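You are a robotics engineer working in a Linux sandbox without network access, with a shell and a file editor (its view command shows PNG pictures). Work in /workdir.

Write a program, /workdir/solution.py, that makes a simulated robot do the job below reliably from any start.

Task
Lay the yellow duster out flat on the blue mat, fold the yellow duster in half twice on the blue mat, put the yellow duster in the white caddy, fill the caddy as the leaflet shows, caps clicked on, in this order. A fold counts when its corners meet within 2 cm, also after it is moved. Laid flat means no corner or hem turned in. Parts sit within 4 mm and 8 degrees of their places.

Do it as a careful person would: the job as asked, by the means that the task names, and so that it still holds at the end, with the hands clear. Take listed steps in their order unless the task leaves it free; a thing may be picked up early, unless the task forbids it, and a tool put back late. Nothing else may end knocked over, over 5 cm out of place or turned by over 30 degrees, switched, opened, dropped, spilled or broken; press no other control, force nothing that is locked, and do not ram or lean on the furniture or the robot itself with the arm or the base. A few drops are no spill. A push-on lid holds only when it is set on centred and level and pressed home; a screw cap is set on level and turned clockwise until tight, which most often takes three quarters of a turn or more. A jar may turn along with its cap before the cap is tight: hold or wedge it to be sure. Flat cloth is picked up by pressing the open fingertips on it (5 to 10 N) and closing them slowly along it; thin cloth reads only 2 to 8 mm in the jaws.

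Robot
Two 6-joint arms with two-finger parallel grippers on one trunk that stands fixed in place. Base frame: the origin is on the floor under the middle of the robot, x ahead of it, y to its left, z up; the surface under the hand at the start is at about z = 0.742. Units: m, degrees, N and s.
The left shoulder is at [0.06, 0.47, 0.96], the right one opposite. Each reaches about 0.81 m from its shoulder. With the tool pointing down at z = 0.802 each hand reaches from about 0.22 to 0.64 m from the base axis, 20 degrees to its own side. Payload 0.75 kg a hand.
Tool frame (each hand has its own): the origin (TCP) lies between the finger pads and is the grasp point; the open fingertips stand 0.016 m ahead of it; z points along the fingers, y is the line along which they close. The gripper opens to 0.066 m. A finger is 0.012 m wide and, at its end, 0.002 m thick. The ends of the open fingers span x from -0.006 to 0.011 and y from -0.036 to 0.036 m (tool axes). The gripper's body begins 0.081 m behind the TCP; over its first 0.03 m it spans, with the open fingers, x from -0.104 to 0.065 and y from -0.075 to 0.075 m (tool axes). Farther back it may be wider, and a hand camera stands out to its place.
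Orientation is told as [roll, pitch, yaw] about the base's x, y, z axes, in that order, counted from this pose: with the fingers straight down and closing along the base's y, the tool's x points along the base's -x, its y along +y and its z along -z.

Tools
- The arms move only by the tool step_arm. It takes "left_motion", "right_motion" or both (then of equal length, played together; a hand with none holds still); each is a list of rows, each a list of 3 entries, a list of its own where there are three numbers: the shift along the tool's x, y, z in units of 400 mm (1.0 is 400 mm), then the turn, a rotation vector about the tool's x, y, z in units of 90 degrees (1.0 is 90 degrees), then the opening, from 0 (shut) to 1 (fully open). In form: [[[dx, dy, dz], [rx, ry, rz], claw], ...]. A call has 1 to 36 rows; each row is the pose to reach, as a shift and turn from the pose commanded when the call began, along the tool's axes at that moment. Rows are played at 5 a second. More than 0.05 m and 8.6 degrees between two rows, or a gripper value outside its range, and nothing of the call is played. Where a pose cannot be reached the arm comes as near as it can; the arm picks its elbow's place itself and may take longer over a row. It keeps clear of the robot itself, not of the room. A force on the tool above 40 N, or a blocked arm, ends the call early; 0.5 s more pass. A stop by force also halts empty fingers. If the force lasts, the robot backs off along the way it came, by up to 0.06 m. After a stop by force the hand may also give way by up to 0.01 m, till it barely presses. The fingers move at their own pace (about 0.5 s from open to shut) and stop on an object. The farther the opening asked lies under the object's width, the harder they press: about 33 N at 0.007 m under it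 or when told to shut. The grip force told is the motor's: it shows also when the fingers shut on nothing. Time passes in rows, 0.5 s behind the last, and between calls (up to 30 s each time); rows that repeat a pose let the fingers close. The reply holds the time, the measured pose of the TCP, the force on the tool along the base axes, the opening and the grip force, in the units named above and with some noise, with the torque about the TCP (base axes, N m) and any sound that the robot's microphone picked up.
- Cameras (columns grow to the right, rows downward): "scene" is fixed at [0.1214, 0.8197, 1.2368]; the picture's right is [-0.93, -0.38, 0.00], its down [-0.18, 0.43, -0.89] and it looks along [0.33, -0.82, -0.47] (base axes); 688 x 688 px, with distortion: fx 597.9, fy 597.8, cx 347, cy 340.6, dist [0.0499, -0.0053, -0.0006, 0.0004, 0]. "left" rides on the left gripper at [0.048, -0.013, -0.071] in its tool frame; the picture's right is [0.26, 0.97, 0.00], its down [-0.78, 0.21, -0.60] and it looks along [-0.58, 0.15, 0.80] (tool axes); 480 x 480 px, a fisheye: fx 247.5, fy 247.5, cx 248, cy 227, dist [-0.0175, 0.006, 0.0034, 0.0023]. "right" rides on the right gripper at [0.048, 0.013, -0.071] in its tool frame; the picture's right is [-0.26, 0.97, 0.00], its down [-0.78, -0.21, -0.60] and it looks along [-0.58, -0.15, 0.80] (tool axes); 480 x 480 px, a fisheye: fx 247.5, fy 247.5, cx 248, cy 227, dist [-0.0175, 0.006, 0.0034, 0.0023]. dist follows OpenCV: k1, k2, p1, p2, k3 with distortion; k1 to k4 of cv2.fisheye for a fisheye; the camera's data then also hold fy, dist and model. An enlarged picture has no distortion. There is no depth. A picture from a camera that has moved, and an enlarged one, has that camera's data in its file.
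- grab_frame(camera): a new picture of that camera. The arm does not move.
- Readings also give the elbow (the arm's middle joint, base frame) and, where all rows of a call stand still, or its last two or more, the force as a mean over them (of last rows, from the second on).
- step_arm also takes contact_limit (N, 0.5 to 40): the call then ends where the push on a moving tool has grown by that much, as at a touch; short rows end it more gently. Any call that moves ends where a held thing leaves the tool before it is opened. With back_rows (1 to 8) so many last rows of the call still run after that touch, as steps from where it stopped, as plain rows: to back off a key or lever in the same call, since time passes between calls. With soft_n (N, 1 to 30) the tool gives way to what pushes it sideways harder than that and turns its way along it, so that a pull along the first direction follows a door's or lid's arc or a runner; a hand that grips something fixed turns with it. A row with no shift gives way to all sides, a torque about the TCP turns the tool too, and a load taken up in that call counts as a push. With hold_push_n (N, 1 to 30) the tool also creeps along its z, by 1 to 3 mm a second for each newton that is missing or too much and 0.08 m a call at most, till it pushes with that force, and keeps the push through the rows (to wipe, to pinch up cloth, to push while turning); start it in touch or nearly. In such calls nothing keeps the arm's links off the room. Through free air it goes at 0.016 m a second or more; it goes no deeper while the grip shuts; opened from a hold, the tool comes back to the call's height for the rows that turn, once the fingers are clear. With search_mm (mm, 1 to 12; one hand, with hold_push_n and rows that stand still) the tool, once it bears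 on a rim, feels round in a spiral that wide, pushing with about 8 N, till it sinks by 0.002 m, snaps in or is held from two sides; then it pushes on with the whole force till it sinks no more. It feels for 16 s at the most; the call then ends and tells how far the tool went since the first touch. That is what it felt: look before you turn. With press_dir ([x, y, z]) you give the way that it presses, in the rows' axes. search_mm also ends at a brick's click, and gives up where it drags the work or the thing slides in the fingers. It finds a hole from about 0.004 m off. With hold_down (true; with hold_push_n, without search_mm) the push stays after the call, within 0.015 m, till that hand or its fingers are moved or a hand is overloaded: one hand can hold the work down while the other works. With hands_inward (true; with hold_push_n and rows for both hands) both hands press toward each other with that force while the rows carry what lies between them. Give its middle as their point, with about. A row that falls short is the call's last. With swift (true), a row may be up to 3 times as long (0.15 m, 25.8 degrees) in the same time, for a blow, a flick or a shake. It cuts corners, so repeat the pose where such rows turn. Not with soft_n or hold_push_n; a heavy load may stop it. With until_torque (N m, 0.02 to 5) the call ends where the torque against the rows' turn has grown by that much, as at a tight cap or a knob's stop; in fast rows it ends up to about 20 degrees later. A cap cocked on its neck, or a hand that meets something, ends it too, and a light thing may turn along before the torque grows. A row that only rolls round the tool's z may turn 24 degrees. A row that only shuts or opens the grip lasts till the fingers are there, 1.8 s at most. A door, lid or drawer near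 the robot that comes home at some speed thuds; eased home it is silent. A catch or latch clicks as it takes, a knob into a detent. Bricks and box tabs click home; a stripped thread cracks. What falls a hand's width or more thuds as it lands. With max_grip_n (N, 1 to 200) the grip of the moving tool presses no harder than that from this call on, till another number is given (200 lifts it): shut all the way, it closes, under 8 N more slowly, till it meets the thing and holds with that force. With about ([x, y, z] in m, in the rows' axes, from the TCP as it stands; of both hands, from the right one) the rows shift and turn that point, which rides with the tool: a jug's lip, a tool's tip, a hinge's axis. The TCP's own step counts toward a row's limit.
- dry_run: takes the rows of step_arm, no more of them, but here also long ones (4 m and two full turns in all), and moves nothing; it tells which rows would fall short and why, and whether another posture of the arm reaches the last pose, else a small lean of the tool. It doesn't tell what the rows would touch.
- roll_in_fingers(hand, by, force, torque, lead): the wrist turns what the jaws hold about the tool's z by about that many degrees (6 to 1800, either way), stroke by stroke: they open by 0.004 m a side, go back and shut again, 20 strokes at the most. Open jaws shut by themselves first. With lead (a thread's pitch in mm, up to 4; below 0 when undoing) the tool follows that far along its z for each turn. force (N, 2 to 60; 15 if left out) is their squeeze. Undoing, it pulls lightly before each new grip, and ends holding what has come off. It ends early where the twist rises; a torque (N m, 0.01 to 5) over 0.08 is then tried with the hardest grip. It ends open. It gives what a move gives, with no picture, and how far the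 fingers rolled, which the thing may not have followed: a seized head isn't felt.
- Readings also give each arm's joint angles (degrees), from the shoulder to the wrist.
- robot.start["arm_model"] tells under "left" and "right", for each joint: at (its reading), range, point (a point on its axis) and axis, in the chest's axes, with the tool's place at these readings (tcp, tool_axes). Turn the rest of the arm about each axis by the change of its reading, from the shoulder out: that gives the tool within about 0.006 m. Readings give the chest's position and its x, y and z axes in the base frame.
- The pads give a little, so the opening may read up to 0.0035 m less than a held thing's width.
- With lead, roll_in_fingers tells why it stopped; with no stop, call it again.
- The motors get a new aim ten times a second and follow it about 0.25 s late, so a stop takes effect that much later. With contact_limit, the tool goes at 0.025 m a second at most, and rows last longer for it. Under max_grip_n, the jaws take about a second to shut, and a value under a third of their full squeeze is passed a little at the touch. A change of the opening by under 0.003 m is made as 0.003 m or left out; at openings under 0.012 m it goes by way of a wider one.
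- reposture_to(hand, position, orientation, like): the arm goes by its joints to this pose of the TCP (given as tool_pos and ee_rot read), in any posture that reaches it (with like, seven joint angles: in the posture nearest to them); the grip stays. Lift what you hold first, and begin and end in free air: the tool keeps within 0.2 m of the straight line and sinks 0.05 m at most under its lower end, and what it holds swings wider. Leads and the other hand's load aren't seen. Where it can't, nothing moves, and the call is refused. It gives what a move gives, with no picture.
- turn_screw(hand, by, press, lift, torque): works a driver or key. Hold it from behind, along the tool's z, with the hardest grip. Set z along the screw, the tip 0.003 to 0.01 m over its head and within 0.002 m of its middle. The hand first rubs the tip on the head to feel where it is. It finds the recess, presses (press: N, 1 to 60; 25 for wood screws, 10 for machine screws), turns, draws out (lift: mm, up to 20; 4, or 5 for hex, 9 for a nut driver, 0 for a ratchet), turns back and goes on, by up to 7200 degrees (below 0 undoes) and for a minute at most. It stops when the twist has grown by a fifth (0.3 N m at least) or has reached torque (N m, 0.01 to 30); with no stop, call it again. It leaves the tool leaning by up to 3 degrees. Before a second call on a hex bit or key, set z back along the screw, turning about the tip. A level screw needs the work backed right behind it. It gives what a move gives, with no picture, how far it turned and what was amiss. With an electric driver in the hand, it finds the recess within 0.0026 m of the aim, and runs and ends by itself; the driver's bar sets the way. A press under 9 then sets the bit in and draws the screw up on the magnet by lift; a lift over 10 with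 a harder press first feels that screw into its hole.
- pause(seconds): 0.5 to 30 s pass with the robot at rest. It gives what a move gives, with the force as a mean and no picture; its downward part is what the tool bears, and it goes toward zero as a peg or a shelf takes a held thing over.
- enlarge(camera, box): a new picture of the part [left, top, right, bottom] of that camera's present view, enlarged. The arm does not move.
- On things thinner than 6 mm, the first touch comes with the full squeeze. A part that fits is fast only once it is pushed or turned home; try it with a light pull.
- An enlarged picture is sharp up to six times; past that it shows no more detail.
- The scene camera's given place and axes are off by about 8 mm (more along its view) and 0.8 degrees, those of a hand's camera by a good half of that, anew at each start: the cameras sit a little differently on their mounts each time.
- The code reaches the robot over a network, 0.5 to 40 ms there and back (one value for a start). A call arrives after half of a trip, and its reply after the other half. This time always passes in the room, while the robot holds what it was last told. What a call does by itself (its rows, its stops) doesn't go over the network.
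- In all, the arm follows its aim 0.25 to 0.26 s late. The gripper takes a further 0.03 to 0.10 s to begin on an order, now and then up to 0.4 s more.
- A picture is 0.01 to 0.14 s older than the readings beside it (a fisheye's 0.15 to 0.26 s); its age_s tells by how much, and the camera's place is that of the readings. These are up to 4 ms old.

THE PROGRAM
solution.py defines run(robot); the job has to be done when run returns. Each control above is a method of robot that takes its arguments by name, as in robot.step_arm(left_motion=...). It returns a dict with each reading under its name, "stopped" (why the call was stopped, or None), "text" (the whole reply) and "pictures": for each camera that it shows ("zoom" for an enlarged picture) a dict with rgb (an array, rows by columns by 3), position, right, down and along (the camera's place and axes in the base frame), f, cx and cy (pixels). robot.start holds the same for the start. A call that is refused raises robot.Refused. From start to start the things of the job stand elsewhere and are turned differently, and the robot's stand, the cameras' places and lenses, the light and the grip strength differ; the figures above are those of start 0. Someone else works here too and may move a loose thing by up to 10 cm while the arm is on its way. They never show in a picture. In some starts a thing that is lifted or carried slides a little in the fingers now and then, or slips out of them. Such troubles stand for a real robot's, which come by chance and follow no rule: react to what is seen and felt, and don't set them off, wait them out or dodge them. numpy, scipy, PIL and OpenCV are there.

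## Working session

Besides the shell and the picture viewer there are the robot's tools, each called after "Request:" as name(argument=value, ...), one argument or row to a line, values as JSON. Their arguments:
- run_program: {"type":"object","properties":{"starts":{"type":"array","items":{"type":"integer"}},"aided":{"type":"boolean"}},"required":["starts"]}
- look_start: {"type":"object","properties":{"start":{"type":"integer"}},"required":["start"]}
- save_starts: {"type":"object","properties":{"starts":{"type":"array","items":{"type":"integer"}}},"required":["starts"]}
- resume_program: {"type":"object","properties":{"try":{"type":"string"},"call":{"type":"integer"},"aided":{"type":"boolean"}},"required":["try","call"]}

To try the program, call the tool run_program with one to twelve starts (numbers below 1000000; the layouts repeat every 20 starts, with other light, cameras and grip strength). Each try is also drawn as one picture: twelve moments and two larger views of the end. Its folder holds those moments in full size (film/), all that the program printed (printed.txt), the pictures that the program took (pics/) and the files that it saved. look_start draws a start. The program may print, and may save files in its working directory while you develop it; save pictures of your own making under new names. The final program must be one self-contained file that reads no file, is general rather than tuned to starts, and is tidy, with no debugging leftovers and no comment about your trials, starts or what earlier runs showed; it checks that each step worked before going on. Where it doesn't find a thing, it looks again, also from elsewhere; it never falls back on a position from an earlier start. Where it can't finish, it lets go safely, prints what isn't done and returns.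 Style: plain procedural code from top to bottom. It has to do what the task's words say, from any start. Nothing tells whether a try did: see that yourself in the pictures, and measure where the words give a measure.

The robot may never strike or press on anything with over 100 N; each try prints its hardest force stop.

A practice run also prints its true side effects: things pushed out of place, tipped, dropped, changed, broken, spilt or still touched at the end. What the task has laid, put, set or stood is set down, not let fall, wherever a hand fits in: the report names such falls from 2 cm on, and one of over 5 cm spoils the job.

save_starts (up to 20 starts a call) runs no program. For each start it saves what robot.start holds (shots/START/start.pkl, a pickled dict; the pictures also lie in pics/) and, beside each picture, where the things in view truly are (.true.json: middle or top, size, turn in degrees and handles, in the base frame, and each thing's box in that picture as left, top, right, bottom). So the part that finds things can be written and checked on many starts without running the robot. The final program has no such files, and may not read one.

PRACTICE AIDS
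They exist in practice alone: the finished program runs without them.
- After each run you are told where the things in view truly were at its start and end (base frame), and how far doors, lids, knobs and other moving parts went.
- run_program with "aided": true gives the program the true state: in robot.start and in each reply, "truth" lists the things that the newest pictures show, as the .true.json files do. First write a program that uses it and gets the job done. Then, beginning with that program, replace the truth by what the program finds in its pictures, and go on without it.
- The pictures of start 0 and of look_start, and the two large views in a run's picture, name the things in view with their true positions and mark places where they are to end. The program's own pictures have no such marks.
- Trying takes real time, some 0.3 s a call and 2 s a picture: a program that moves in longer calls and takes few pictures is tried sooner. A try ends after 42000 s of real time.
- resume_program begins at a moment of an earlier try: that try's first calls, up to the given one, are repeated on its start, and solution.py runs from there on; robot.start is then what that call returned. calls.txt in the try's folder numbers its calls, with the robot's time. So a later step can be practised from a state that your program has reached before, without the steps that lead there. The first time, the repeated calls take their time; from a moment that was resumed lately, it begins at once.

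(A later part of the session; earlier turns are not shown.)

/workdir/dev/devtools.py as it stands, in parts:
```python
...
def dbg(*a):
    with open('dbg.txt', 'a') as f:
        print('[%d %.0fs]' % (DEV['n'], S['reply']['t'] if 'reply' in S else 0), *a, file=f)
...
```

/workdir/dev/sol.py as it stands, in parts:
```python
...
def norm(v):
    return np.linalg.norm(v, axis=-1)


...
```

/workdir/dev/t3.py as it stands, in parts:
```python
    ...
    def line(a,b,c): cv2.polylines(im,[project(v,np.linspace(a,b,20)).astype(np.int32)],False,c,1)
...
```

Request:
run_program(
  starts=[5281,5303,5338,5342,5368,5380,5404,5426,5452,5474,5497,5509],
  aided=true,
)

```text
start 5281: the program ran to its end; ended at 777 s after 476 calls; force stops 0; side effects: none; picture: runs/044_start5281/film.png
truly, at the start (base frame, m): yellow duster middle [0.426, 0.451, 0.761], its own corners [[0.469, 0.486, 0.741], [0.521, 0.429, 0.743], [0.393, 0.472, 0.794], [0.363, 0.538, 0.742]], 19% lying open; blue mat top [0.566, 0.11, 0.742], turned -90.0 degrees; white caddy top [0.519, -0.225, 0.745], turned -90.0 degrees; screen mist bottle middle [0.572, 0.397, 0.79], turned 58.0 degrees; swab tube middle [0.649, 0.429, 0.781], turned -156.0 degrees; lens brush middle [0.647, 0.492, 0.783], turned -173.0 degrees; air blower middle [0.758, 0.528, 0.797], turned -164.0 degrees; bottle cap middle [0.671, 0.367, 0.755], turned 152.0 degrees; tube cap middle [0.742, 0.429, 0.747], turned -61.0 degrees
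truly, at the end (base frame, m): yellow duster middle [0.564, 0.074, 0.745], its own corners [[0.406, 0.23, 0.751], [0.71, 0.215, 0.762], [0.734, -0.06, 0.749], [0.425, -0.085, 0.743]], 89% lying open; blue mat top [0.566, 0.11, 0.742], turned -90.0 degrees; white caddy top [0.519, -0.225, 0.745], turned -90.0 degrees; screen mist bottle middle [0.572, 0.397, 0.79], turned 58.0 degrees; swab tube middle [0.649, 0.429, 0.781], turned -156.0 degrees; lens brush middle [0.647, 0.492, 0.783], turned -173.0 degrees; air blower middle [0.758, 0.528, 0.797], turned -164.0 degrees; bottle cap middle [0.671, 0.367, 0.755], turned 152.0 degrees; tube cap middle [0.742, 0.429, 0.747], turned -61.0 degrees; green plug middle [0.412, -0.42, 0.745], turned -90.0 degrees; orange plug middle [0.414, -0.465, 0.744], turned -90.0 degrees; yellow plug middle [0.414, -0.51, 0.745], turned -90.0 degrees; green lead middle [0.546, -0.421, 0.742]; orange lead middle [0.546, -0.465, 0.742]; yellow lead middle [0.546, -0.51, 0.742]; white caddy middle [0.556, -0.225, 0.755], turned -90.0 degrees
Stopped: the duster does not lie flat. Not in place: duster, bottle, tube, brush, blower, bottle cap, tube cap.

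start 5303: the program ran to its end; ended at 773 s after 502 calls; force stops 0; side effects: none; picture: runs/044_start5303/film.png
truly, at the start (base frame, m): yellow duster middle [0.422, 0.28, 0.762], its own corners [[0.469, 0.311, 0.741], [0.525, 0.252, 0.741], [0.407, 0.3, 0.795], [0.402, 0.372, 0.741]], 20% lying open; blue mat top [0.566, -0.04, 0.742], turned -90.0 degrees; white caddy top [0.519, -0.375, 0.745], turned -90.0 degrees; screen mist bottle middle [0.756, 0.314, 0.79], turned -126.0 degrees; swab tube middle [0.642, 0.286, 0.781], turned -137.0 degrees; lens brush middle [0.555, 0.211, 0.783], turned -132.0 degrees; air blower middle [0.572, 0.415, 0.797], turned -18.0 degrees; bottle cap middle [0.634, 0.339, 0.755], turned -23.0 degrees; tube cap middle [0.559, 0.297, 0.747], turned -67.0 degrees
truly, at the end (base frame, m): yellow duster middle [0.591, -0.024, 0.752], its own corners [[0.454, -0.046, 0.745], [0.432, -0.042, 0.746], [0.666, 0.086, 0.775], [0.69, 0.087, 0.749]], 37% lying open; blue mat top [0.566, -0.04, 0.742], turned -90.0 degrees; white caddy top [0.519, -0.375, 0.745], turned -90.0 degrees; screen mist bottle middle [0.756, 0.314, 0.79], turned -126.0 degrees; swab tube middle [0.642, 0.286, 0.781], turned -137.0 degrees; lens brush middle [0.555, 0.211, 0.783], turned -132.0 degrees; air blower middle [0.572, 0.415, 0.797], turned -18.0 degrees; bottle cap middle [0.634, 0.339, 0.755], turned -23.0 degrees; tube cap middle [0.559, 0.297, 0.747], turned -67.0 degrees; green plug middle [0.412, -0.57, 0.745], turned -90.0 degrees; white caddy middle [0.556, -0.375, 0.755], turned -90.0 degrees; orange plug middle [0.414, -0.615, 0.744], turned -90.0 degrees; yellow plug middle [0.414, -0.66, 0.745], turned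 -90.0 degrees; green lead middle [0.546, -0.571, 0.742]; orange lead middle [0.546, -0.615, 0.742]
Stopped: the duster does not lie flat. Not in place: duster, bottle, tube, brush, blower, bottle cap, tube cap.

start 5338: the program ran to its end; ended at 785 s after 478 calls; force stops 0; side effects: none; picture: runs/044_start5338/film.png
truly, at the start (base frame, m): yellow duster middle [0.383, 0.427, 0.762], its own corners [[0.428, 0.474, 0.741], [0.484, 0.411, 0.749], [0.354, 0.445, 0.794], [0.36, 0.485, 0.741]], 19% lying open; blue mat top [0.516, 0.06, 0.742], turned -90.0 degrees; white caddy top [0.469, -0.275, 0.745], turned -90.0 degrees; screen mist bottle middle [0.712, 0.445, 0.79], turned -162.0 degrees; swab tube middle [0.558, 0.332, 0.781], turned 174.0 degrees; lens brush middle [0.601, 0.416, 0.783], turned 165.0 degrees; air blower middle [0.519, 0.178, 0.799], turned 40.0 degrees; bottle cap middle [0.625, 0.319, 0.755], turned -180.0 degrees; tube cap middle [0.758, 0.378, 0.747], turned 131.0 degrees; white caddy middle [0.506, -0.275, 0.755], turned -90.0 degrees
truly, at the end (base frame, m): yellow duster middle [0.47, 0.012, 0.744], its own corners [[0.316, -0.081, 0.743], [0.315, 0.17, 0.743], [0.626, 0.164, 0.746], [0.6, -0.142, 0.767]], 91% lying open; blue mat top [0.516, 0.06, 0.742], turned -90.0 degrees; white caddy top [0.469, -0.275, 0.745], turned -90.0 degrees; screen mist bottle middle [0.712, 0.445, 0.79], turned -162.0 degrees; swab tube middle [0.558, 0.332, 0.781], turned 174.0 degrees; lens brush middle [0.601, 0.416, 0.783], turned 165.0 degrees; air blower middle [0.53, 0.466, 0.797], turned 73.0 degrees; bottle cap middle [0.625, 0.319, 0.755], turned -180.0 degrees; tube cap middle [0.758, 0.378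, 0.747], turned 131.0 degrees; green plug middle [0.362, -0.47, 0.745], turned -90.0 degrees; orange plug middle [0.364, -0.515, 0.744], turned -90.0 degrees; yellow plug middle [0.364, -0.56, 0.745], turned -90.0 degrees; green lead middle [0.496, -0.471, 0.742]; orange lead middle [0.496, -0.515, 0.742]; white caddy middle [0.506, -0.275, 0.755], turned -90.0 degrees; yellow lead middle [0.496, -0.56, 0.742]
Stopped: the duster does not lie flat. Not in place: duster, bottle, tube, brush, blower, bottle cap, tube cap.

start 5342: the program ran to its end; ended at 1007 s after 643 calls; force stops 0; side effects: none; picture: runs/044_start5342/film.png
truly, at the start (base frame, m): yellow duster middle [0.333, 0.437, 0.762], its own corners [[0.374, 0.48, 0.741], [0.429, 0.407, 0.744], [0.313, 0.464, 0.794], [0.295, 0.524, 0.741]], 19% lying open; blue mat top [0.466, 0.11, 0.742], turned -90.0 degrees; white caddy top [0.419, -0.225, 0.745], turned -90.0 degrees; screen mist bottle middle [0.646, 0.475, 0.79], turned 6.0 degrees; swab tube middle [0.575, 0.372, 0.781], turned 16.0 degrees; lens brush middle [0.633, 0.334, 0.783], turned 28.0 degrees; air blower middle [0.488, 0.477, 0.797], turned 88.0 degrees; bottle cap middle [0.544, 0.458, 0.755], turned -107.0 degrees; tube cap middle [0.505, 0.374, 0.747], turned -125.0 degrees; white caddy middle [0.456, -0.225, 0.755], turned -90.0 degrees
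truly, at the end (base frame, m): yellow duster middle [0.409, -0.228, 0.749], its own corners [[0.332, -0.165, 0.746], [0.336, -0.157, 0.753], [0.328, -0.157, 0.752], [0.329, -0.158, 0.748]], 26% lying open; blue mat top [0.466, 0.11, 0.742], turned -90.0 degrees; white caddy top [0.42, -0.226, 0.745], turned -90.0 degrees; screen mist bottle middle [0.567, -0.149, 0.795], turned -68.0 degrees; swab tube middle [0.567, -0.198, 0.786], turned -15.0 degrees; lens brush middle [0.567, -0.243, 0.788], turned -20.0 degrees; air blower middle [0.566, -0.3, 0.802], turned 2.0 degrees; bottle cap middle [0.567, -0.149, 0.836], turned 172.0 degrees; tube cap middle [0.567, -0.198, 0.825], turned -176.0 degrees; green plug middle [0.312, -0.42, 0.745], turned -90.0 degrees; orange plug middle [0.314, -0.465, 0.744], turned -90.0 degrees; yellow plug middle [0.314, -0.51, 0.745], turned -90.0 degrees; green lead middle [0.446, -0.421, 0.742]; orange lead middle [0.446, -0.465, 0.742]; yellow lead middle [0.446, -0.51, 0.742]; white caddy middle [0.457, -0.226, 0.755], turned -90.0 degrees
The folded duster and the kit are in the caddy.

start 5368: the program ran to its end; ended at 638 s after 426 calls; force stops 0; side effects: none; picture: runs/044_start5368/film.png
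truly, at the start (base frame, m): yellow duster middle [0.329, 0.267, 0.76], its own corners [[0.38, 0.299, 0.741], [0.428, 0.242, 0.743], [0.284, 0.29, 0.787], [0.293, 0.365, 0.741]], 20% lying open; blue mat top [0.466, -0.09, 0.742], turned -90.0 degrees; white caddy top [0.419, -0.425, 0.745], turned -90.0 degrees; screen mist bottle middle [0.674, 0.309, 0.79], turned 121.0 degrees; swab tube middle [0.469, 0.2, 0.781], turned 88.0 degrees; lens brush middle [0.621, 0.323, 0.783], turned -102.0 degrees; air blower middle [0.605, 0.249, 0.797], turned 89.0 degrees; bottle cap middle [0.714, 0.254, 0.755], turned -151.0 degrees; tube cap middle [0.583, 0.164, 0.747], turned -101.0 degrees; white caddy middle [0.456, -0.425, 0.755], turned -90.0 degrees
truly, at the end (base frame, m): yellow duster middle [0.422, -0.421, 0.749], its own corners [[0.354, -0.336, 0.748], [0.354, -0.334, 0.749], [0.353, -0.346, 0.759], [0.353, -0.346, 0.747]], 27% lying open; blue mat top [0.466, -0.09, 0.742], turned -90.0 degrees; white caddy top [0.417, -0.427, 0.745], turned -91.0 degrees; screen mist bottle middle [0.565, -0.351, 0.795], turned 25.0 degrees; swab tube middle [0.565, -0.4, 0.786], turned 61.0 degrees; lens brush middle [0.564, -0.445, 0.788], turned -142.0 degrees; air blower middle [0.563, -0.502, 0.802], turned 29.0 degrees; bottle cap middle [0.565, -0.351, 0.836], turned 137.0 degrees; tube cap middle [0.565, -0.4, 0.825], turned -122.0 degrees; white caddy middle [0.454, -0.428, 0.755], turned -91.0 degrees; green plug middle [0.312, -0.62, 0.745], turned -90.0 degrees; green lead middle [0.446, -0.621, 0.742]; orange plug middle [0.314, -0.665, 0.744], turned -90.0 degrees; orange lead middle [0.446, -0.665, 0.742]; yellow plug middle [0.314, -0.71, 0.745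], turned -90.0 degrees; yellow lead middle [0.446, -0.71, 0.742]
The folded duster and the kit are in the caddy.

start 5380: the program ran to its end; ended at 770 s after 473 calls; force stops 0; side effects: none; picture: runs/044_start5380/film.png
truly, at the start (base frame, m): yellow duster middle [0.327, 0.369, 0.758], its own corners [[0.385, 0.414, 0.741], [0.435, 0.328, 0.741], [0.224, 0.361, 0.745], [0.305, 0.459, 0.746]], 26% lying open; blue mat top [0.466, 0.01, 0.742], turned -90.0 degrees; white caddy top [0.419, -0.325, 0.745], turned -90.0 degrees; screen mist bottle middle [0.575, 0.375, 0.79], turned 123.0 degrees; swab tube middle [0.727, 0.25, 0.781], turned -96.0 degrees; lens brush middle [0.638, 0.394, 0.783], turned -24.0 degrees; air blower middle [0.509, 0.355, 0.797], turned -179.0 degrees; bottle cap middle [0.666, 0.273, 0.755], turned -170.0 degrees; tube cap middle [0.523, 0.292, 0.747], turned -34.0 degrees; white caddy middle [0.456, -0.325, 0.755], turned -90.0 degrees
truly, at the end (base frame, m): yellow duster middle [0.571, -0.024, 0.753], its own corners [[0.497, -0.165, 0.746], [0.515, -0.146, 0.75], [0.598, 0.147, 0.744], [0.597, 0.125, 0.745]], 32% lying open; blue mat top [0.466, 0.01, 0.742], turned -90.0 degrees; white caddy top [0.419, -0.325, 0.745], turned -90.0 degrees; screen mist bottle middle [0.575, 0.375, 0.79], turned 123.0 degrees; swab tube middle [0.727, 0.25, 0.781], turned -96.0 degrees; lens brush middle [0.638, 0.394, 0.783], turned -24.0 degrees; air blower middle [0.509, 0.355, 0.797], turned -179.0 degrees; bottle cap middle [0.666, 0.273, 0.755], turned -170.0 degrees; tube cap middle [0.523, 0.292, 0.747], turned -34.0 degrees; green plug middle [0.312, -0.52, 0.745], turned -90.0 degrees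; white caddy middle [0.456, -0.325, 0.755], turned -90.0 degrees; orange plug middle [0.314, -0.565, 0.744], turned -90.0 degrees; green lead middle [0.446, -0.521, 0.742]; orange lead middle [0.446, -0.565, 0.742]; yellow plug middle [0.314, -0.61, 0.745], turned -90.0 degrees; yellow lead middle [0.446, -0.61, 0.742]
Stopped: the duster does not lie flat. Not in place: duster, bottle, tube, brush, blower, bottle cap, tube cap.

start 5404: the program ran to its end; ended at 786 s after 480 calls; force stops 0; side effects: none; picture: runs/044_start5404/film.png
truly, at the start (base frame, m): yellow duster middle [0.377, 0.344, 0.763], its own corners [[0.417, 0.397, 0.741], [0.472, 0.322, 0.741], [0.353, 0.367, 0.794], [0.338, 0.428, 0.741]], 18% lying open; blue mat top [0.516, 0.01, 0.742], turned -90.0 degrees; white caddy top [0.469, -0.325, 0.745], turned -90.0 degrees; screen mist bottle middle [0.608, 0.275, 0.79], turned 16.0 degrees; swab tube middle [0.449, 0.261, 0.781], turned 13.0 degrees; lens brush middle [0.52, 0.33, 0.783], turned -29.0 degrees; air blower middle [0.712, 0.345, 0.797], turned 56.0 degrees; bottle cap middle [0.636, 0.366, 0.755], turned 69.0 degrees; tube cap middle [0.582, 0.41, 0.747], turned -145.0 degrees; white caddy middle [0.506, -0.325, 0.755], turned -90.0 degrees
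truly, at the end (base frame, m): yellow duster middle [0.514, -0.008, 0.746], its own corners [[0.366, -0.155, 0.743], [0.586, -0.148, 0.747], [0.577, 0.147, 0.747], [0.363, 0.128, 0.743]], 76% lying open; blue mat top [0.516, 0.01, 0.742], turned -90.0 degrees; white caddy top [0.469, -0.325, 0.745], turned -90.0 degrees; screen mist bottle middle [0.608, 0.275, 0.79], turned 16.0 degrees; swab tube middle [0.449, 0.261, 0.781], turned 13.0 degrees; lens brush middle [0.52, 0.33, 0.783], turned -29.0 degrees; air blower middle [0.712, 0.345, 0.797], turned 56.0 degrees; bottle cap middle [0.636, 0.366, 0.755], turned 69.0 degrees; tube cap middle [0.582, 0.41, 0.747], turned -145.0 degrees; green plug middle [0.362, -0.52, 0.745], turned -90.0 degrees; orange plug middle [0.364, -0.565, 0.744], turned -90.0 degrees; white caddy middle [0.506, -0.325, 0.755], turned -90.0 degrees; green lead middle [0.496, -0.521, 0.742]; yellow plug middle [0.364, -0.61, 0.745], turned -90.0 degrees; orange lead middle [0.496, -0.565, 0.742]; yellow lead middle [0.496, -0.61, 0.742]
Stopped: the duster does not lie flat. Not in place: duster, bottle, tube, brush, blower, bottle cap, tube cap.

start 5426: the program ran to its end; ended at 777 s after 484 calls; force stops 0; side effects: none; picture: runs/044_start5426/film.png
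truly, at the start (base frame, m): yellow duster middle [0.377, 0.298, 0.763], its own corners [[0.417, 0.361, 0.741], [0.469, 0.269, 0.741], [0.351, 0.322, 0.791], [0.288, 0.343, 0.741]], 20% lying open; blue mat top [0.516, -0.04, 0.742], turned -90.0 degrees; white caddy top [0.469, -0.375, 0.745], turned -90.0 degrees; screen mist bottle middle [0.701, 0.258, 0.79], turned -175.0 degrees; swab tube middle [0.556, 0.229, 0.781], turned -33.0 degrees; lens brush middle [0.522, 0.295, 0.783], turned -158.0 degrees; air blower middle [0.624, 0.235, 0.797], turned -145.0 degrees; bottle cap middle [0.701, 0.357, 0.755], turned 58.0 degrees; tube cap middle [0.592, 0.299, 0.747], turned -160.0 degrees
truly, at the end (base frame, m): yellow duster middle [0.507, -0.017, 0.748], its own corners [[0.659, 0.132, 0.769], [0.438, -0.052, 0.751], [0.467, -0.237, 0.753], [0.41, 0.053, 0.743]], 40% lying open; blue mat top [0.516, -0.04, 0.742], turned -90.0 degrees; white caddy top [0.469, -0.375, 0.745], turned -90.0 degrees; screen mist bottle middle [0.701, 0.258, 0.79], turned -175.0 degrees; swab tube middle [0.556, 0.229, 0.781], turned -33.0 degrees; lens brush middle [0.522, 0.295, 0.783], turned -158.0 degrees; air blower middle [0.624, 0.235, 0.797], turned -145.0 degrees; bottle cap middle [0.701, 0.357, 0.755], turned 58.0 degrees; tube cap middle [0.592, 0.299, 0.747], turned -160.0 degrees; green plug middle [0.362, -0.57, 0.745], turned -90.0 degrees; white caddy middle [0.506, -0.375, 0.755], turned -90.0 degrees; orange plug middle [0.365, -0.615, 0.744], turned -90.0 degrees; green lead middle [0.496, -0.57, 0.742]; yellow plug middle [0.364, -0.66, 0.745], turned -90.0 degrees; orange lead middle [0.496, -0.615, 0.742]; yellow lead middle [0.496, -0.66, 0.742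]
Stopped: the duster does not lie flat. Not in place: duster, bottle, tube, brush, blower, bottle cap, tube cap.

start 5452: the program ran to its end; ended at 765 s after 480 calls; force stops 0; side effects: none; picture: runs/044_start5452/film.png
truly, at the start (base frame, m): yellow duster middle [0.324, 0.448, 0.757], its own corners [[0.375, 0.491, 0.741], [0.434, 0.437, 0.741], [0.258, 0.448, 0.741], [0.286, 0.546, 0.741]], 26% lying open; blue mat top [0.466, 0.11, 0.742], turned -90.0 degrees; white caddy top [0.419, -0.225, 0.745], turned -90.0 degrees; screen mist bottle middle [0.476, 0.442, 0.79], turned -44.0 degrees; swab tube middle [0.631, 0.5, 0.781], turned 171.0 degrees; lens brush middle [0.702, 0.44, 0.783], turned -3.0 degrees; air blower middle [0.565, 0.443, 0.797], turned -157.0 degrees; bottle cap middle [0.733, 0.329, 0.755], turned 178.0 degrees; tube cap middle [0.553, 0.359, 0.747], turned -178.0 degrees; white caddy middle [0.456, -0.225, 0.755], turned -90.0 degrees
truly, at the end (base frame, m): yellow duster middle [0.486, 0.104, 0.744], its own corners [[0.317, -0.037, 0.75], [0.617, -0.044, 0.762], [0.662, 0.241, 0.744], [0.354, 0.272, 0.752]], 95% lying open; blue mat top [0.466, 0.11, 0.742], turned -90.0 degrees; white caddy top [0.419, -0.225, 0.745], turned -90.0 degrees; screen mist bottle middle [0.476, 0.442, 0.79], turned -44.0 degrees; swab tube middle [0.631, 0.5, 0.781], turned 171.0 degrees; lens brush middle [0.702, 0.44, 0.783], turned -3.0 degrees; air blower middle [0.565, 0.443, 0.797], turned -157.0 degrees; bottle cap middle [0.733, 0.329, 0.755], turned 178.0 degrees; tube cap middle [0.553, 0.359, 0.747], turned -178.0 degrees; green plug middle [0.312, -0.42, 0.745], turned -90.0 degrees; orange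 plug middle [0.314, -0.465, 0.744], turned -90.0 degrees; yellow plug middle [0.314, -0.51, 0.745], turned -90.0 degrees; green lead middle [0.446, -0.421, 0.742]; orange lead middle [0.446, -0.465, 0.742]; yellow lead middle [0.446, -0.51, 0.742]; white caddy middle [0.456, -0.225, 0.755], turned -90.0 degrees
Stopped: the duster does not lie flat. Not in place: duster, bottle, tube, brush, blower, bottle cap, tube cap.

start 5474: the program ran to its end; ended at 663 s after 451 calls; force stops 0; side effects: none; picture: runs/044_start5474/film.png
truly, at the start (base frame, m): yellow duster middle [0.344, 0.231, 0.762], its own corners [[0.392, 0.272, 0.741], [0.441, 0.188, 0.741], [0.317, 0.243, 0.795], [0.328, 0.332, 0.741]], 21% lying open; blue mat top [0.466, -0.09, 0.742], turned -90.0 degrees; white caddy top [0.419, -0.425, 0.745], turned -90.0 degrees; screen mist bottle middle [0.552, 0.344, 0.79], turned -71.0 degrees; swab tube middle [0.777, 0.228, 0.781], turned 135.0 degrees; lens brush middle [0.6, 0.192, 0.783], turned -119.0 degrees; air blower middle [0.486, 0.246, 0.797], turned -171.0 degrees; bottle cap middle [0.696, 0.239, 0.755], turned -151.0 degrees; tube cap middle [0.609, 0.275, 0.747], turned -159.0 degrees
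truly, at the end (base frame, m): yellow duster middle [0.416, -0.428, 0.75], its own corners [[0.338, -0.363, 0.746], [0.337, -0.356, 0.75], [0.341, -0.352, 0.754], [0.348, -0.353, 0.757]], 24% lying open; blue mat top [0.466, -0.09, 0.742], turned -90.0 degrees; white caddy top [0.423, -0.424, 0.745], turned -90.0 degrees; screen mist bottle middle [0.571, -0.347, 0.795], turned -157.0 degrees; swab tube middle [0.571, -0.396, 0.786], turned 87.0 degrees; lens brush middle [0.57, -0.441, 0.788], turned -141.0 degrees; air blower middle [0.569, -0.497, 0.802], turned 130.0 degrees; bottle cap middle [0.571, -0.347, 0.836], turned 149.0 degrees; tube cap middle [0.571, -0.396, 0.825], turned 173.0 degrees; white caddy middle [0.46, -0.424, 0.755], turned -90.0 degrees; green plug middle [0.312, -0.62, 0.745], turned -90.0 degrees; green lead middle [0.446, -0.621, 0.742]; orange plug middle [0.314, -0.665, 0.744], turned -90.0 degrees; orange lead middle [0.446, -0.665, 0.742]; yellow plug middle [0.314, -0.71, 0.745], turned -90.0 degrees
The folded duster and the kit are in the caddy.

start 5497: the program ran to its end; ended at 784 s after 489 calls; force stops 0; side effects: none; picture: runs/044_start5497/film.png
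truly, at the start (base frame, m): yellow duster middle [0.367, 0.277, 0.766], its own corners [[0.42, 0.317, 0.741], [0.465, 0.242, 0.741], [0.327, 0.285, 0.802], [0.314, 0.368, 0.741]], 20% lying open; blue mat top [0.516, -0.04, 0.742], turned -90.0 degrees; white caddy top [0.469, -0.375, 0.745], turned -90.0 degrees; screen mist bottle middle [0.608, 0.233, 0.79], turned -59.0 degrees; swab tube middle [0.736, 0.234, 0.781], turned -174.0 degrees; lens brush middle [0.691, 0.311, 0.783], turned 100.0 degrees; air blower middle [0.528, 0.382, 0.797], turned 180.0 degrees; bottle cap middle [0.498, 0.298, 0.755], turned -40.0 degrees; tube cap middle [0.668, 0.263, 0.747], turned 102.0 degrees; white caddy middle [0.506, -0.375, 0.755], turned -90.0 degrees
truly, at the end (base frame, m): yellow duster middle [0.566, 0.009, 0.753], its own corners [[0.565, 0.045, 0.743], [0.524, 0.041, 0.743], [0.498, 0.05, 0.743], [0.5, 0.079, 0.764]], 23% lying open; blue mat top [0.516, -0.04, 0.742], turned -90.0 degrees; white caddy top [0.469, -0.375, 0.745], turned -90.0 degrees; screen mist bottle middle [0.608, 0.233, 0.79], turned -59.0 degrees; swab tube middle [0.736, 0.234, 0.781], turned -174.0 degrees; lens brush middle [0.691, 0.311, 0.783], turned 100.0 degrees; air blower middle [0.528, 0.382, 0.797], turned 180.0 degrees; bottle cap middle [0.498, 0.297, 0.755], turned -41.0 degrees; tube cap middle [0.668, 0.263, 0.747], turned 102.0 degrees; green plug middle [0.362, -0.57, 0.745], turned -90.0 degrees; white caddy middle [0.506, -0.375, 0.755], turned -90.0 degrees; orange plug middle [0.364, -0.615, 0.744], turned -90.0 degrees; green lead middle [0.496, -0.571, 0.742]; yellow plug middle [0.364, -0.66, 0.745], turned -90.0 degrees; orange lead middle [0.496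, -0.615, 0.742]; yellow lead middle [0.496, -0.66, 0.742]
Stopped: the duster does not lie flat. Not in place: duster, bottle, tube, brush, blower, bottle cap, tube cap.

start 5509: the program ran to its end; ended at 792 s after 492 calls; force stops 0; side effects: none; picture: runs/044_start5509/film.png
truly, at the start (base frame, m): yellow duster middle [0.384, 0.365, 0.762], its own corners [[0.45, 0.443, 0.742], [0.481, 0.326, 0.741], [0.329, 0.384, 0.778], [0.327, 0.454, 0.741]], 21% lying open; blue mat top [0.516, 0.01, 0.742], turned -90.0 degrees; white caddy top [0.469, -0.325, 0.745], turned -90.0 degrees; screen mist bottle middle [0.621, 0.29, 0.79], turned 157.0 degrees; swab tube middle [0.716, 0.288, 0.781], turned 123.0 degrees; lens brush middle [0.511, 0.352, 0.783], turned 109.0 degrees; air blower middle [0.696, 0.416, 0.797], turned 129.0 degrees; bottle cap middle [0.605, 0.409, 0.755], turned 113.0 degrees; tube cap middle [0.543, 0.305, 0.747], turned -71.0 degrees; white caddy middle [0.506, -0.325, 0.755], turned -90.0 degrees
truly, at the end (base frame, m): yellow duster middle [0.519, -0.01, 0.744], its own corners [[0.345, 0.126, 0.743], [0.385, -0.188, 0.747], [0.693, -0.141, 0.743], [0.629, 0.129, 0.747]], 99% lying open; blue mat top [0.516, 0.01, 0.742], turned -90.0 degrees; white caddy top [0.469, -0.325, 0.745], turned -90.0 degrees; screen mist bottle middle [0.621, 0.29, 0.79], turned 157.0 degrees; swab tube middle [0.716, 0.288, 0.781], turned 123.0 degrees; lens brush middle [0.511, 0.352, 0.783], turned 109.0 degrees; air blower middle [0.696, 0.416, 0.797], turned 129.0 degrees; bottle cap middle [0.605, 0.409, 0.755], turned 113.0 degrees; tube cap middle [0.543, 0.305, 0.747], turned -71.0 degrees; green plug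 middle [0.362, -0.52, 0.745], turned -90.0 degrees; orange plug middle [0.364, -0.565, 0.744], turned -90.0 degrees; white caddy middle [0.506, -0.325, 0.755], turned -90.0 degrees; green lead middle [0.496, -0.521, 0.742]; yellow plug middle [0.364, -0.61, 0.745], turned -90.0 degrees; orange lead middle [0.496, -0.565, 0.742]; yellow lead middle [0.496, -0.61, 0.742]
Stopped: the duster does not lie flat. Not in place: duster, bottle, tube, brush, blower, bottle cap, tube cap.
```

```bash
cd /workdir; cat > dev/stat19.py <<'E'
import sys,glob,re,numpy as np
for d in sorted(glob.glob('/workdir/runs/'+sys.argv[1])):
    order=None; line=d.split('start')[-1]
    for l in open(d+'/dbg.txt'):
        t=re.match(r'\[(\d+) (\d+)s\] (.*)',l)
        if not t: continue
        n,s,r=t.groups()
        if r.startswith('ROUND'):
            v=eval(r[r.index('{'):]); line+='\n   r%s %s '%(r.split()[1],','.join('%g'%(x*1000 if abs(x)<.2 else x) if not isinstance(x,str) else x for x in v.values()))
        if r.startswith('ORDER'): order=eval(r[6:])
        if r.startswith('SIZE'): line+=re.match(r'SIZE (\[.*\])',r)[1].replace(' ','')+' '
        if r.startswith('hem'): line+='b'+r.split()[-1]+' '
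        if r.startswith('nip') and re.search(r'b\d+ (w\S+ )*$',line): line+='w'+'/'.join('%g'%round(float(x)*1000,1) for x in re.findall(r"\('\w', \d+, -?\d+, ([\d.]+)",r))+' '
        if r.startswith('VERDICT'): line+='-> '+r[8:]+'@'+s
        if r.startswith('wall'): line+='  '+r
        m=re.match(r'T (\w+) ([\d.]+) (\[[^\]]*\]) (\[\[.*\]\])',r)
        if m and m[1] in('FLAT','FOLD1','ALIGNED','FOLD2','EVEN2','TRAY','NOPUT','END') and order:
            C=np.array(eval(m[4]))
            if m[1]=='FLAT': line+='F@%s %s '%(s,m[2]); continue
            C=C[order]; f=lambda v:'%d,%d'%(v[0],v[1])
            if m[1] in('FOLD1','ALIGNED'): line+='| %s %s %s '%(m[1][0],f(C[0]-C[1]),f(C[3]-C[2]))
            elif m[1]=='END': line+=' END=%d'%max(np.linalg.norm(a-b) for a in C for b in C)
            else: line+='| %s %s %s %s z%d =%d '%(m[1][0]+m[1][-1],f(C[0]-C[1]),f(C[2]-C[1]),f(C[3]-C[1]),np.ptp(C[:,2]),max(np.linalg.norm(a-b) for a in C for b in C))
    print(line)
E
python3 dev/stat19.py '044_*'
```

```text
5281
   r0 0.5 F@546 0.96 | F 29,-1 27,-2 [182,321] | A 1,-3 0,-5 [167,323] b3 b9 w9.7/2.2 | F2 -112,45 -38,86 -106,61 z28 =124 [199,178] -> False@636 END=437  wall 5932
5303
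   r0 3.5 F@361 0.98 | F 30,-2 29,2 [182,319] | A 1,-3 4,-6 [165,320] b11 b5 w2.5/9.1 | F2 0,-4 1,3 13,9 z9 =20 [167,164] | E2 0,-4 1,3 13,9 z9 =20 [168,164] | TY -2,-4 2,4 15,9 z12 =23 [165,161] -> False@492
   r1 0.5 F@658 0.98 | F 30,14 66,7 [191,327] | A 3,-3 -1,-8 [165,324] b1 b6 w2.7/8.7 | F2 -1,-20 3,-1 14,0 z14 =28 [170,166] | E2 -1,-20 3,-1 14,0 z14 =28 [176,165] -> False@747 END=288  wall 5714
5338
   r0 0.5 F@259 0.95 | F 38,4 24,5 [181,321] | A 2,1 4,-3 [163,321] b8 w8.6/3.8 | F2 15,-9 -12,12 -4,12 z21 =34 [166,169] | E2 15,-9 -12,12 -4,12 z21 =34 [170,165] -> False@343
   r1 3.5 F@532 0.97 | F 27,13 57,13 [189,326] | A 1,-5 5,-6 [165,320] b10 b6 w9/2.8 | F2 8,0 22,4 34,6 z14 =35 [173,164] -> False@630 END=423  wall 5798
5342
   r0 3.5 F@282 0.98 | F 29,3 26,-1 [181,319] | A -2,-1 0,-7 [163,323] b8 w9.9/3.3 | F2 9,-7 4,8 8,6 z9 =16 [170,165] | E2 9,-7 4,8 8,6 z9 =16 [172,166] -> False@357
   r1 0.5 F@571 0.98 | F 24,-2 27,3 [178,321] | A -1,-4 1,-6 [165,322] b7 w9.9/3.6 | F2 4,-6 -1,1 5,4 z7 =11 [163,165] | E2 4,-6 -1,1 5,4 z7 =11 [165,166] | TY 3,-7 -1,1 8,1 z7 =11 [161,162] -> True@672 END=11  wall 6009
5368
   r0 0.5 F@185 1.0 | F 55,-4 29,-6 [179,324] | A 2,-5 -5,-7 [161,322] b4 b7 w2.6/8.4 | F2 2,-10 0,5 5,4 z10 =17 [162,167] | E2 2,-10 0,5 5,4 z10 =17 [164,166] | TY -1,-10 0,2 0,-10 z12 =15 [163,172] -> True@319 END=15  wall 3279
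5380
   r0 3.5 F@246 0.97 | F 29,-3 28,-3 [181,322] | A 0,-4 -2,-5 [163,321] b4 b14 b7 w2.2/9.2 | F2 -99,18 -12,47 -106,18 z19 =107 [202,182] -> False@331
   r1 0.5 F@584 0.98 | F 54,15 59,9 [186,328] | A 5,-6 -7,-9 [162,330] b1 b7 w3/9.2 | F2 5,-5 0,5 -11,-9 z9 =18 [171,173] -> False@684 END=328  wall 5974
5404
   r0 0.5 F@208 0.99 | F 27,10 63,10 [192,327] | A -11,7 4,-1 [164,323] b2 b6 w2.6/8.2 | F2 -4,-10 -3,4 5,0 z22 =25 [163,164] | E2 -4,-10 -3,4 5,0 z22 =25 [167,163] | TY -4,-14 -4,2 5,-15 z25 =29 [163,170] -> False@343
   r1 3.5 F@567 0.94 | F 48,-3 61,-2 [197,317] | A 48,-3 61,-2 -> False@609 END=368  wall 5702
5426
   r0 3.5 F@353 0.98 | F 27,1 31,2 [180,320] | A 1,-4 1,-6 [164,322] b7 w0/9 w2.9 | F2 -9,-18 -4,4 -9,-9 z5 =22 [165,175] -> False@439
   r1 0.5 F@630 0.96 | F 35,11 47,13 [182,329] | A 4,-4 1,-7 [162,327] b7 w3.4/8 | F2 6,-5 -3,4 3,4 z18 =20 [169,165] | E2 6,-5 -3,4 3,4 z18 =20 [172,163] -> False@722 END=416  wall 5126
5452
   r0 0.5 F@215 0.99 | F 31,0 26,-1 [181,321] | A 0,-4 0,-8 [162,324] b3 b7 w7.5/2.9 | F2 55,-3 -2,8 -1,-3 z8 =58 [175,162] -> False@297
   r1 3.5 F@499 0.99 | F 20,-9 31,-2 [182,320] | A 8,-11 3,-7 [166,322] b14 b6 w10.3/2.6 | F2 18,3 -14,-1 -7,-7 z5 =32 [171,166] | E2 18,3 -14,-1 -7,-7 z5 =32 [173,167] -> False@578 END=442  wall 5906
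5474
   r0 3.5 F@188 0.98 | F 53,-5 25,-10 [178,321] | A 9,-4 4,-5 [162,321] b10 b6 w3.5/9.5 | F2 2,-8 3,7 8,6 z11 =18 [164,163] | E2 2,-8 3,7 8,6 z11 =18 [167,163] | TY 1,-7 4,4 11,2 z11 =17 [162,166] -> True@320 END=17  wall 3444
5497
   r0 0.5 F@214 0.98 | F 26,2 46,5 [181,323] | A 1,2 1,-5 [162,324] b9 w4.7/8.6 | F2 3,-7 2,5 6,8 z10 =18 [168,163] | E2 3,-7 2,5 6,8 z10 =18 [172,163] -> False@308
   r1 3.5 F@693 1.0 | F 29,2 29,2 [179,321] | A 4,-3 4,-3 [163,323] b8 w4.3/8.3 | F2 2,29 26,-9 67,-5 z21 =76 [178,152] -> False@781 END=76  wall 5440
5509
   r0 3.5 F@184 0.97 | F 33,4 30,4 [178,321] | A -1,1 2,-6 [164,323] b3 b7 w3.9/11.8 | F2 13,-9 1,4 7,0 z11 =17 [164,167] | E2 13,-9 1,4 7,0 z11 =17 [167,167] | TY 13,-14 -2,0 -1,-17 z14 =22 [164,174] -> False@301
   r1 0.5 F@478 0.99 | F 27,4 29,3 [180,322] | A 3,-4 -4,-7 [162,325] b4 b8 w2.8/0 w2.5 | F2 21,-2 19,2 32,2 z18 =36 [176,162] -> False@573 END=439  wall 5988
```

```bash
cd /workdir && cat dev/plyshow.py dev/pk1.py; python3 dev/pk1.py '044_*' FOLD2 260 6
```

```text
import sys,glob,os,re
sys.path.insert(0,'/workdir/dev')
from sol import *
# plan views of close-ups: plyshow.py pattern tag camera n cols [skip]; true corners digits 1..4 = bottom..top
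pat,tag,cam,n,cols=sys.argv[1],sys.argv[2],sys.argv[3],int(sys.argv[4]),int(sys.argv[5]); skip=int(sys.argv[6]) if len(sys.argv)>6 else 0
first=os.environ.get('FIRST'); ims=[]
for d in sorted(sum([glob.glob('/workdir/runs/'+p) for p in pat.split(',')],[])):
    log,views=load_run(os.path.basename(d)); load_truth(log)
    orders=[(int(m[1]),eval(m[2])) for m in re.finditer(r'\[(\d+) \d+s\] ORDER (.*)',open(d+'/dbg.txt').read())]; last=-99
    for v in views:
        if v.get('tag')==tag and cam in (v['camera'],'both'):
            skipit=first and v['n']-last<15; last=v['n']
            if skipit: continue
            img(v); C=to_mine([t for t in v['truth'] if t['name']=='yellow duster'][0]['own_corners'])[[o for k,o in orders if k<v['n']][-1]]
            c,sides=v['at'],v['sides']; s=np.sign(sides[1][1]); g=np.linspace(0.07,-0.025,n)
            P=np.stack([*np.meshgrid(c[0]+g,c[1]-s*g[::-int(s)],indexing='ij'),np.full((n,n),c[2])],-1)
            im=np.ascontiguousarray(sample(v['rgb'],project(v,P)))
            px=lambda p:(int((P[0,0,1]-p[1])/0.095*n),int((P[0,0,0]-p[0])/0.095*n))
            if v['top'] is not None: cv2.drawMarker(im,px(v['top']),(255,0,0),0,11)
            for o in v['lower']: cv2.circle(im,px(o),4,(255,255,255),1)
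            for i,p in enumerate(C):
                q=px(on_plane(v,project(v,p),c[2])[0]); cv2.circle(im,q,1,(0,0,0),-1); cv2.putText(im,str(i+1),(q[0]+2,q[1]-2),0,0.4,(0,0,0),1)
            cv2.putText(im,'%s n%d'%(d[-4:],v['n']),(3,12),0,0.42,(255,255,255),1); ims.append(im)
print(len(ims)); grid(ims[skip:skip+cols*(1300//n)],cols)
import sys,glob,os,re
sys.path.insert(0,'/workdir/dev')
from sol import *
pat,tag,n,cols=sys.argv[1],sys.argv[2],int(sys.argv[3]),int(sys.argv[4]); ims=[]
for d in sorted(glob.glob('/workdir/runs/'+pat)):
    log,views=load_run(os.path.basename(d)); load_truth(log)
    orders=[(int(m[1]),eval(m[2])) for m in re.finditer(r'\[(\d+) \d+s\] ORDER (.*)',open(d+'/dbg.txt').read())]
    for f in sorted(glob.glob(d+'/cloth_*.pkl')):
        c=pickle.load(open(f,'rb'))
        if c['tag']!=tag: continue
        c['views']=[img(v) for v in views if v['n'] in c['views']]; k=c['views'][0]['n']
        C=c.pop('true')[[o for m,o in orders if m<k][-1]]; c['tips']=[]; o=c['outline']; c['outline']=o[:0]
        im=plan_image(c,(),0.11,n); ce=c['centre']
        for i,p in enumerate(C):
            q=(int((ce[1]+.11-p[1])/.22*n),int((ce[0]+.11-p[0])/.22*n)); cv2.circle(im,q,1,(0,0,0),-1); cv2.putText(im,str(i+1),(q[0]+2,q[1]-2),0,0.35,(255,0,0),1)
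        near,far=by_nearness(c['box']); u=unit(near['left']-near['right']); w=unit(far['left']-near['left']); a=(o-near['right'])@u; b=(o-near['right'])@w
        ext=lambda s,lo,hi,t: np.ptp(t[(s>s.max()-hi)&(s<s.max()-lo)])*1000
        cv2.putText(im,'%s n%d e2 %d,%d'%(d[-4:],k,*((C[2]-C[1])[:2]*1000)),(3,12),0,0.42,(255,255,255),1)
        cv2.putText(im,'x %d %d y %d %d'%(ext(a,.015,.03,b),ext(a,.11,.125,b),ext(-b,.02,.035,a),ext(-b,.07,.09,a)),(3,n-5),0,0.42,(255,255,255),1); ims.append(im)
grid(ims,cols)
```

View /workdir/v/a.png

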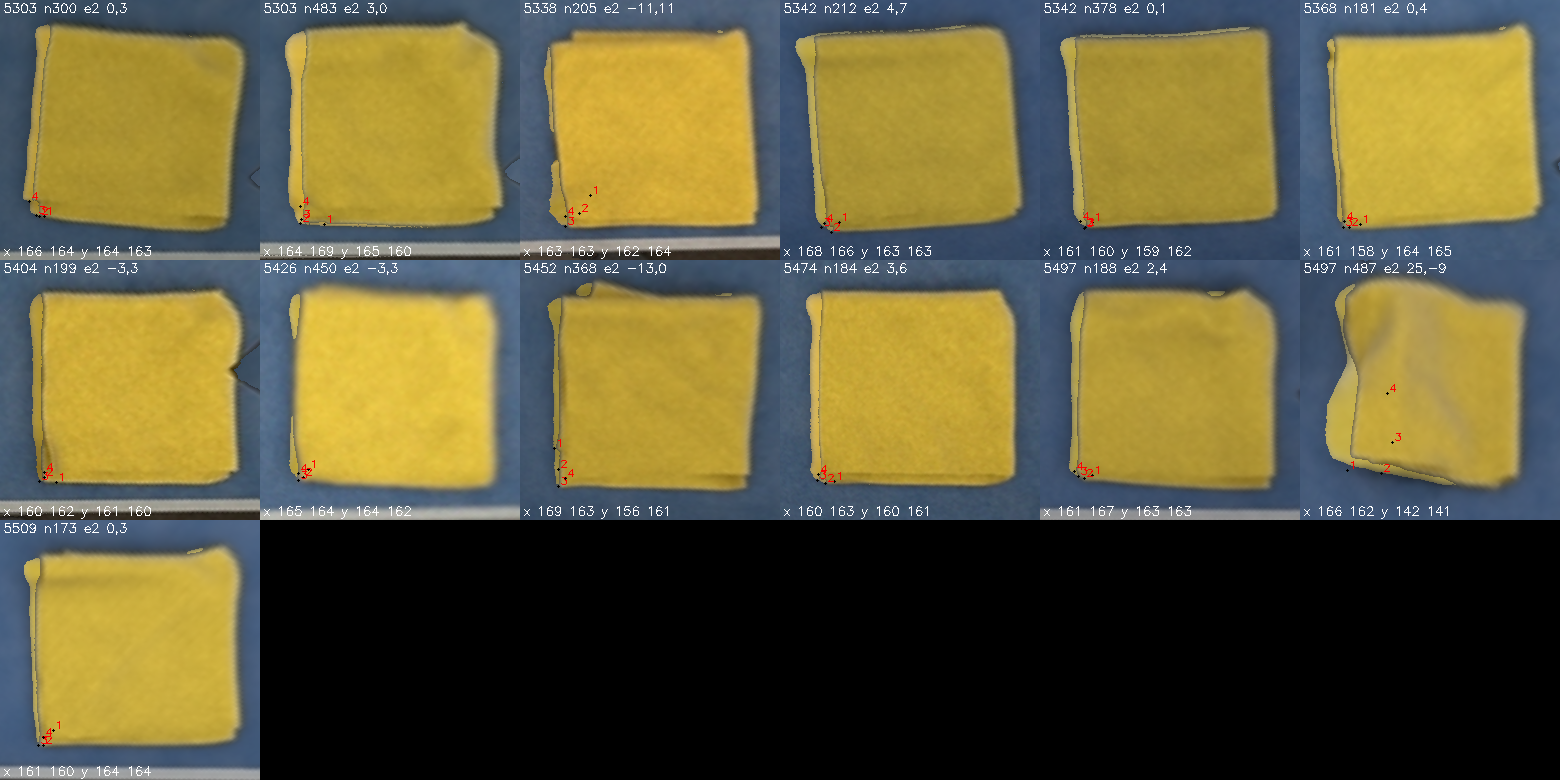

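```bash
cd /workdir && cat > dev/stat20.py <<'E'
import sys,glob,re,numpy as np
for pat in sys.argv[1:]:
 for d in sorted(glob.glob('/workdir/runs/'+pat)):
    order=None; on=False
    for l in open(d+'/dbg.txt'):
        t=re.match(r'\[(\d+) (\d+)s\] (.*)',l)
        if not t: continue
        n,s,r=t.groups()
        if r.startswith('ORDER'): order=eval(r[6:])
        m=re.match(r'T (\w+) ([\d.]+) (\[[^\]]*\]) (\[\[.*\]\])',r)
        if m and order:
            C=np.array(eval(m[4]))[order]
            if m[1]=='ALIGNED': on=True; line=d[-4:]+' Az'+str(C[:,2].tolist())
            if on and m[1] in('hang','FOLD2'): line+=' '+m[1]+' '+' '.join('%d,%d,%d'%(c[0]-C[1][0],c[1]-C[1][1],c[2]) for c in C).ljust(46)
            if on and m[1]=='FOLD2': print(line.replace(', ',',')); on=False
E
python3 dev/stat20.py '04[234]_*'
```

```text
4800 Az[2,1,11,8] hang 6,-9,18 0,0,14 3,10,17 7,15,19                 FOLD2 2,-9,1 0,0,1 -2,4,11 2,6,10                   
4821 Az[3,1,1,1] FOLD2 14,0,3 0,0,1 -6,306,1 -3,300,3                
4842 Az[5,1,6,6] hang 15,-27,10 0,0,10 4,20,20 10,27,21              FOLD2 11,-3,1 0,0,4 -4,-1,8 5,1,9                   
4863 Az[13,1,1,8] hang 3,-29,9 0,0,6 15,-7,7 38,4,12                  FOLD2 7,-3,1 0,0,3 17,3,2 37,3,14                   
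4926 Az[6,1,1,7] hang 20,-26,8 0,0,11 0,4,14 2,17,31                 FOLD2 21,-2,1 0,0,1 -5,3,2 8,4,9                    
4968 Az[4,1,7,10] hang 15,-16,8 0,0,13 4,9,16 5,19,25                 FOLD2 13,3,1 0,0,1 0,1,10 8,2,13                    
4989 Az[4,1,1,8] hang -1,-15,17 0,0,16 33,5,16 39,19,31              FOLD2 5,2,4 0,0,5 31,5,9 37,-6,11                   
5010 Az[3,1,1,4] hang 8,-20,16 0,0,14 4,5,14 11,17,18                FOLD2 9,-4,1 0,0,3 2,8,2 11,11,7                    
5031 Az[2,1,2,9] hang 49,-17,9 0,0,29 19,10,28 33,43,46              FOLD2 38,14,2 0,0,5 21,10,5 21,1,10                 
5073 Az[5,5,1,8] hang 2,-11,16 0,0,13 14,12,13 17,26,17              FOLD2 0,-6,1 0,0,2 3,7,2 9,6,14                     
5094 Az[5,1,1,7] hang 5,-19,11 0,0,11 1,1,12 4,23,19                 FOLD2 6,-7,1 0,0,3 -4,3,3 3,3,14                    
5115 Az[9,7,8,5] hang 25,1,11 0,0,17 24,12,16 57,42,20               FOLD2 28,3,1 0,0,1 24,3,13 53,4,7                   
5179 Az[4,1,1,6] hang 9,-23,8 0,0,11 -2,1,14 10,18,14                FOLD2 8,3,1 0,0,1 -6,4,1 8,11,8                     
5182 Az[9,1,1,6] hang 2,-14,12 0,0,10 17,-2,14 2,16,55               FOLD2 2,-2,1 0,0,5 13,5,5 4,-23,8                   
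5232 Az[4,3,1,10] hang 5,-3,17 0,0,14 18,7,14 25,20,21                FOLD2 0,-11,1 0,0,1 12,9,5 22,8,15                  
5241 Az[6,1,1,3] hang 1,-25,46 0,0,47 35,-8,16 33,10,27              FOLD2 -2,-11,1 0,0,1 31,34,1 36,35,3                
5281 Az[12,3,1,10] hang -124,88,24 0,0,3 -46,87,1 -106,127,28          FOLD2 -112,45,1 0,0,4 -38,86,1 -106,61,29           
5303 Az[8,1,7,6] hang 3,-18,12 0,0,17 6,-1,17 15,7,20                FOLD2 0,-4,1 0,0,8 1,3,10 13,9,10                   
5303 Az[4,2,1,15] hang -1,-20,24 0,0,13 18,1,17 22,21,26              FOLD2 -1,-20,3 0,0,3 3,-1,4 14,0,17                 
5338 Az[3,1,5,11] hang 12,1,15 0,0,14 -4,11,18 -2,21,25               FOLD2 15,-9,12 0,0,6 -12,12,16 -4,12,27             
5338 Az[13,3,8,5] hang 3,-24,15 0,0,15 22,23,23 31,20,23              FOLD2 8,0,1 0,0,3 22,4,15 34,6,9                    
5342 Az[12,1,5,5] hang 7,-29,19 0,0,11 7,1,14 9,20,21                 FOLD2 9,-7,1 0,0,2 4,8,7 8,6,10                     
5342 Az[6,1,4,5] hang 5,-9,11 0,0,13 6,6,18 11,6,19                  FOLD2 4,-6,1 0,0,4 -1,1,8 5,4,7                     
5368 Az[2,1,1,8] hang 4,-17,19 0,0,13 3,6,13 6,21,21                 FOLD2 2,-10,1 0,0,2 0,5,3 5,4,11                    
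5380 Az[4,1,1,5] hang -98,84,14 0,0,1 -26,39,1 -99,118,12            FOLD2 -99,18,1 0,0,1 -12,47,20 -106,18,3            
5380 Az[17,1,1,8] hang 12,-14,14 0,0,15 4,2,13 -9,23,32               FOLD2 5,-5,1 0,0,3 0,5,5 -11,-9,10                  
5404 Az[13,6,4,18] hang 0,-12,20 0,0,17 6,11,17 9,29,28                FOLD2 -4,-10,1 0,0,1 -3,4,12 5,0,23                 
5426 Az[7,1,1,3] hang -4,-18,26 0,0,15 7,8,18 3,15,33                FOLD2 -9,-18,1 0,0,1 -4,4,2 -9,-9,6                 
5426 Az[9,3,1,14] hang 6,-7,15 0,0,9 0,5,13 2,22,16                   FOLD2 6,-5,1 0,0,2 -3,4,5 3,4,19                    
5452 Az[9,2,1,8] hang 36,-27,1 0,0,14 -4,17,14 -7,25,33              FOLD2 55,-3,1 0,0,1 -2,8,1 -1,-3,9                  
5452 Az[7,12,2,4] hang 17,-12,1 0,0,18 -17,27,20 -9,37,33             FOLD2 18,3,1 0,0,1 -14,-1,2 -7,-7,6                 
5474 Az[5,1,6,10] hang 2,-14,18 0,0,14 16,15,13 18,20,19              FOLD2 2,-8,1 0,0,4 3,7,8 8,6,12                     
5497 Az[8,6,1,7] hang 4,-29,15 0,0,14 18,1,15 22,13,19               FOLD2 3,-7,1 0,0,1 2,5,6 6,8,11                     
5497 Az[4,4,5,6] hang 10,-9,16 0,0,12 2,11,14 -5,13,19               FOLD2 2,29,22 0,0,1 26,-9,1 67,-5,1                 
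5509 Az[6,1,1,7] hang 11,-25,17 0,0,13 7,1,13 13,18,21               FOLD2 13,-9,1 0,0,1 1,4,2 7,0,12                    
5509 Az[1,1,1,7] hang 17,-3,9 0,0,10 24,3,15 41,32,22                FOLD2 21,-2,1 0,0,1 19,2,2 32,2,19                  
```

```bash
cd /workdir && python3 dev/plyshow.py '044_*' ply4 both 260 6
```

```text
17
```

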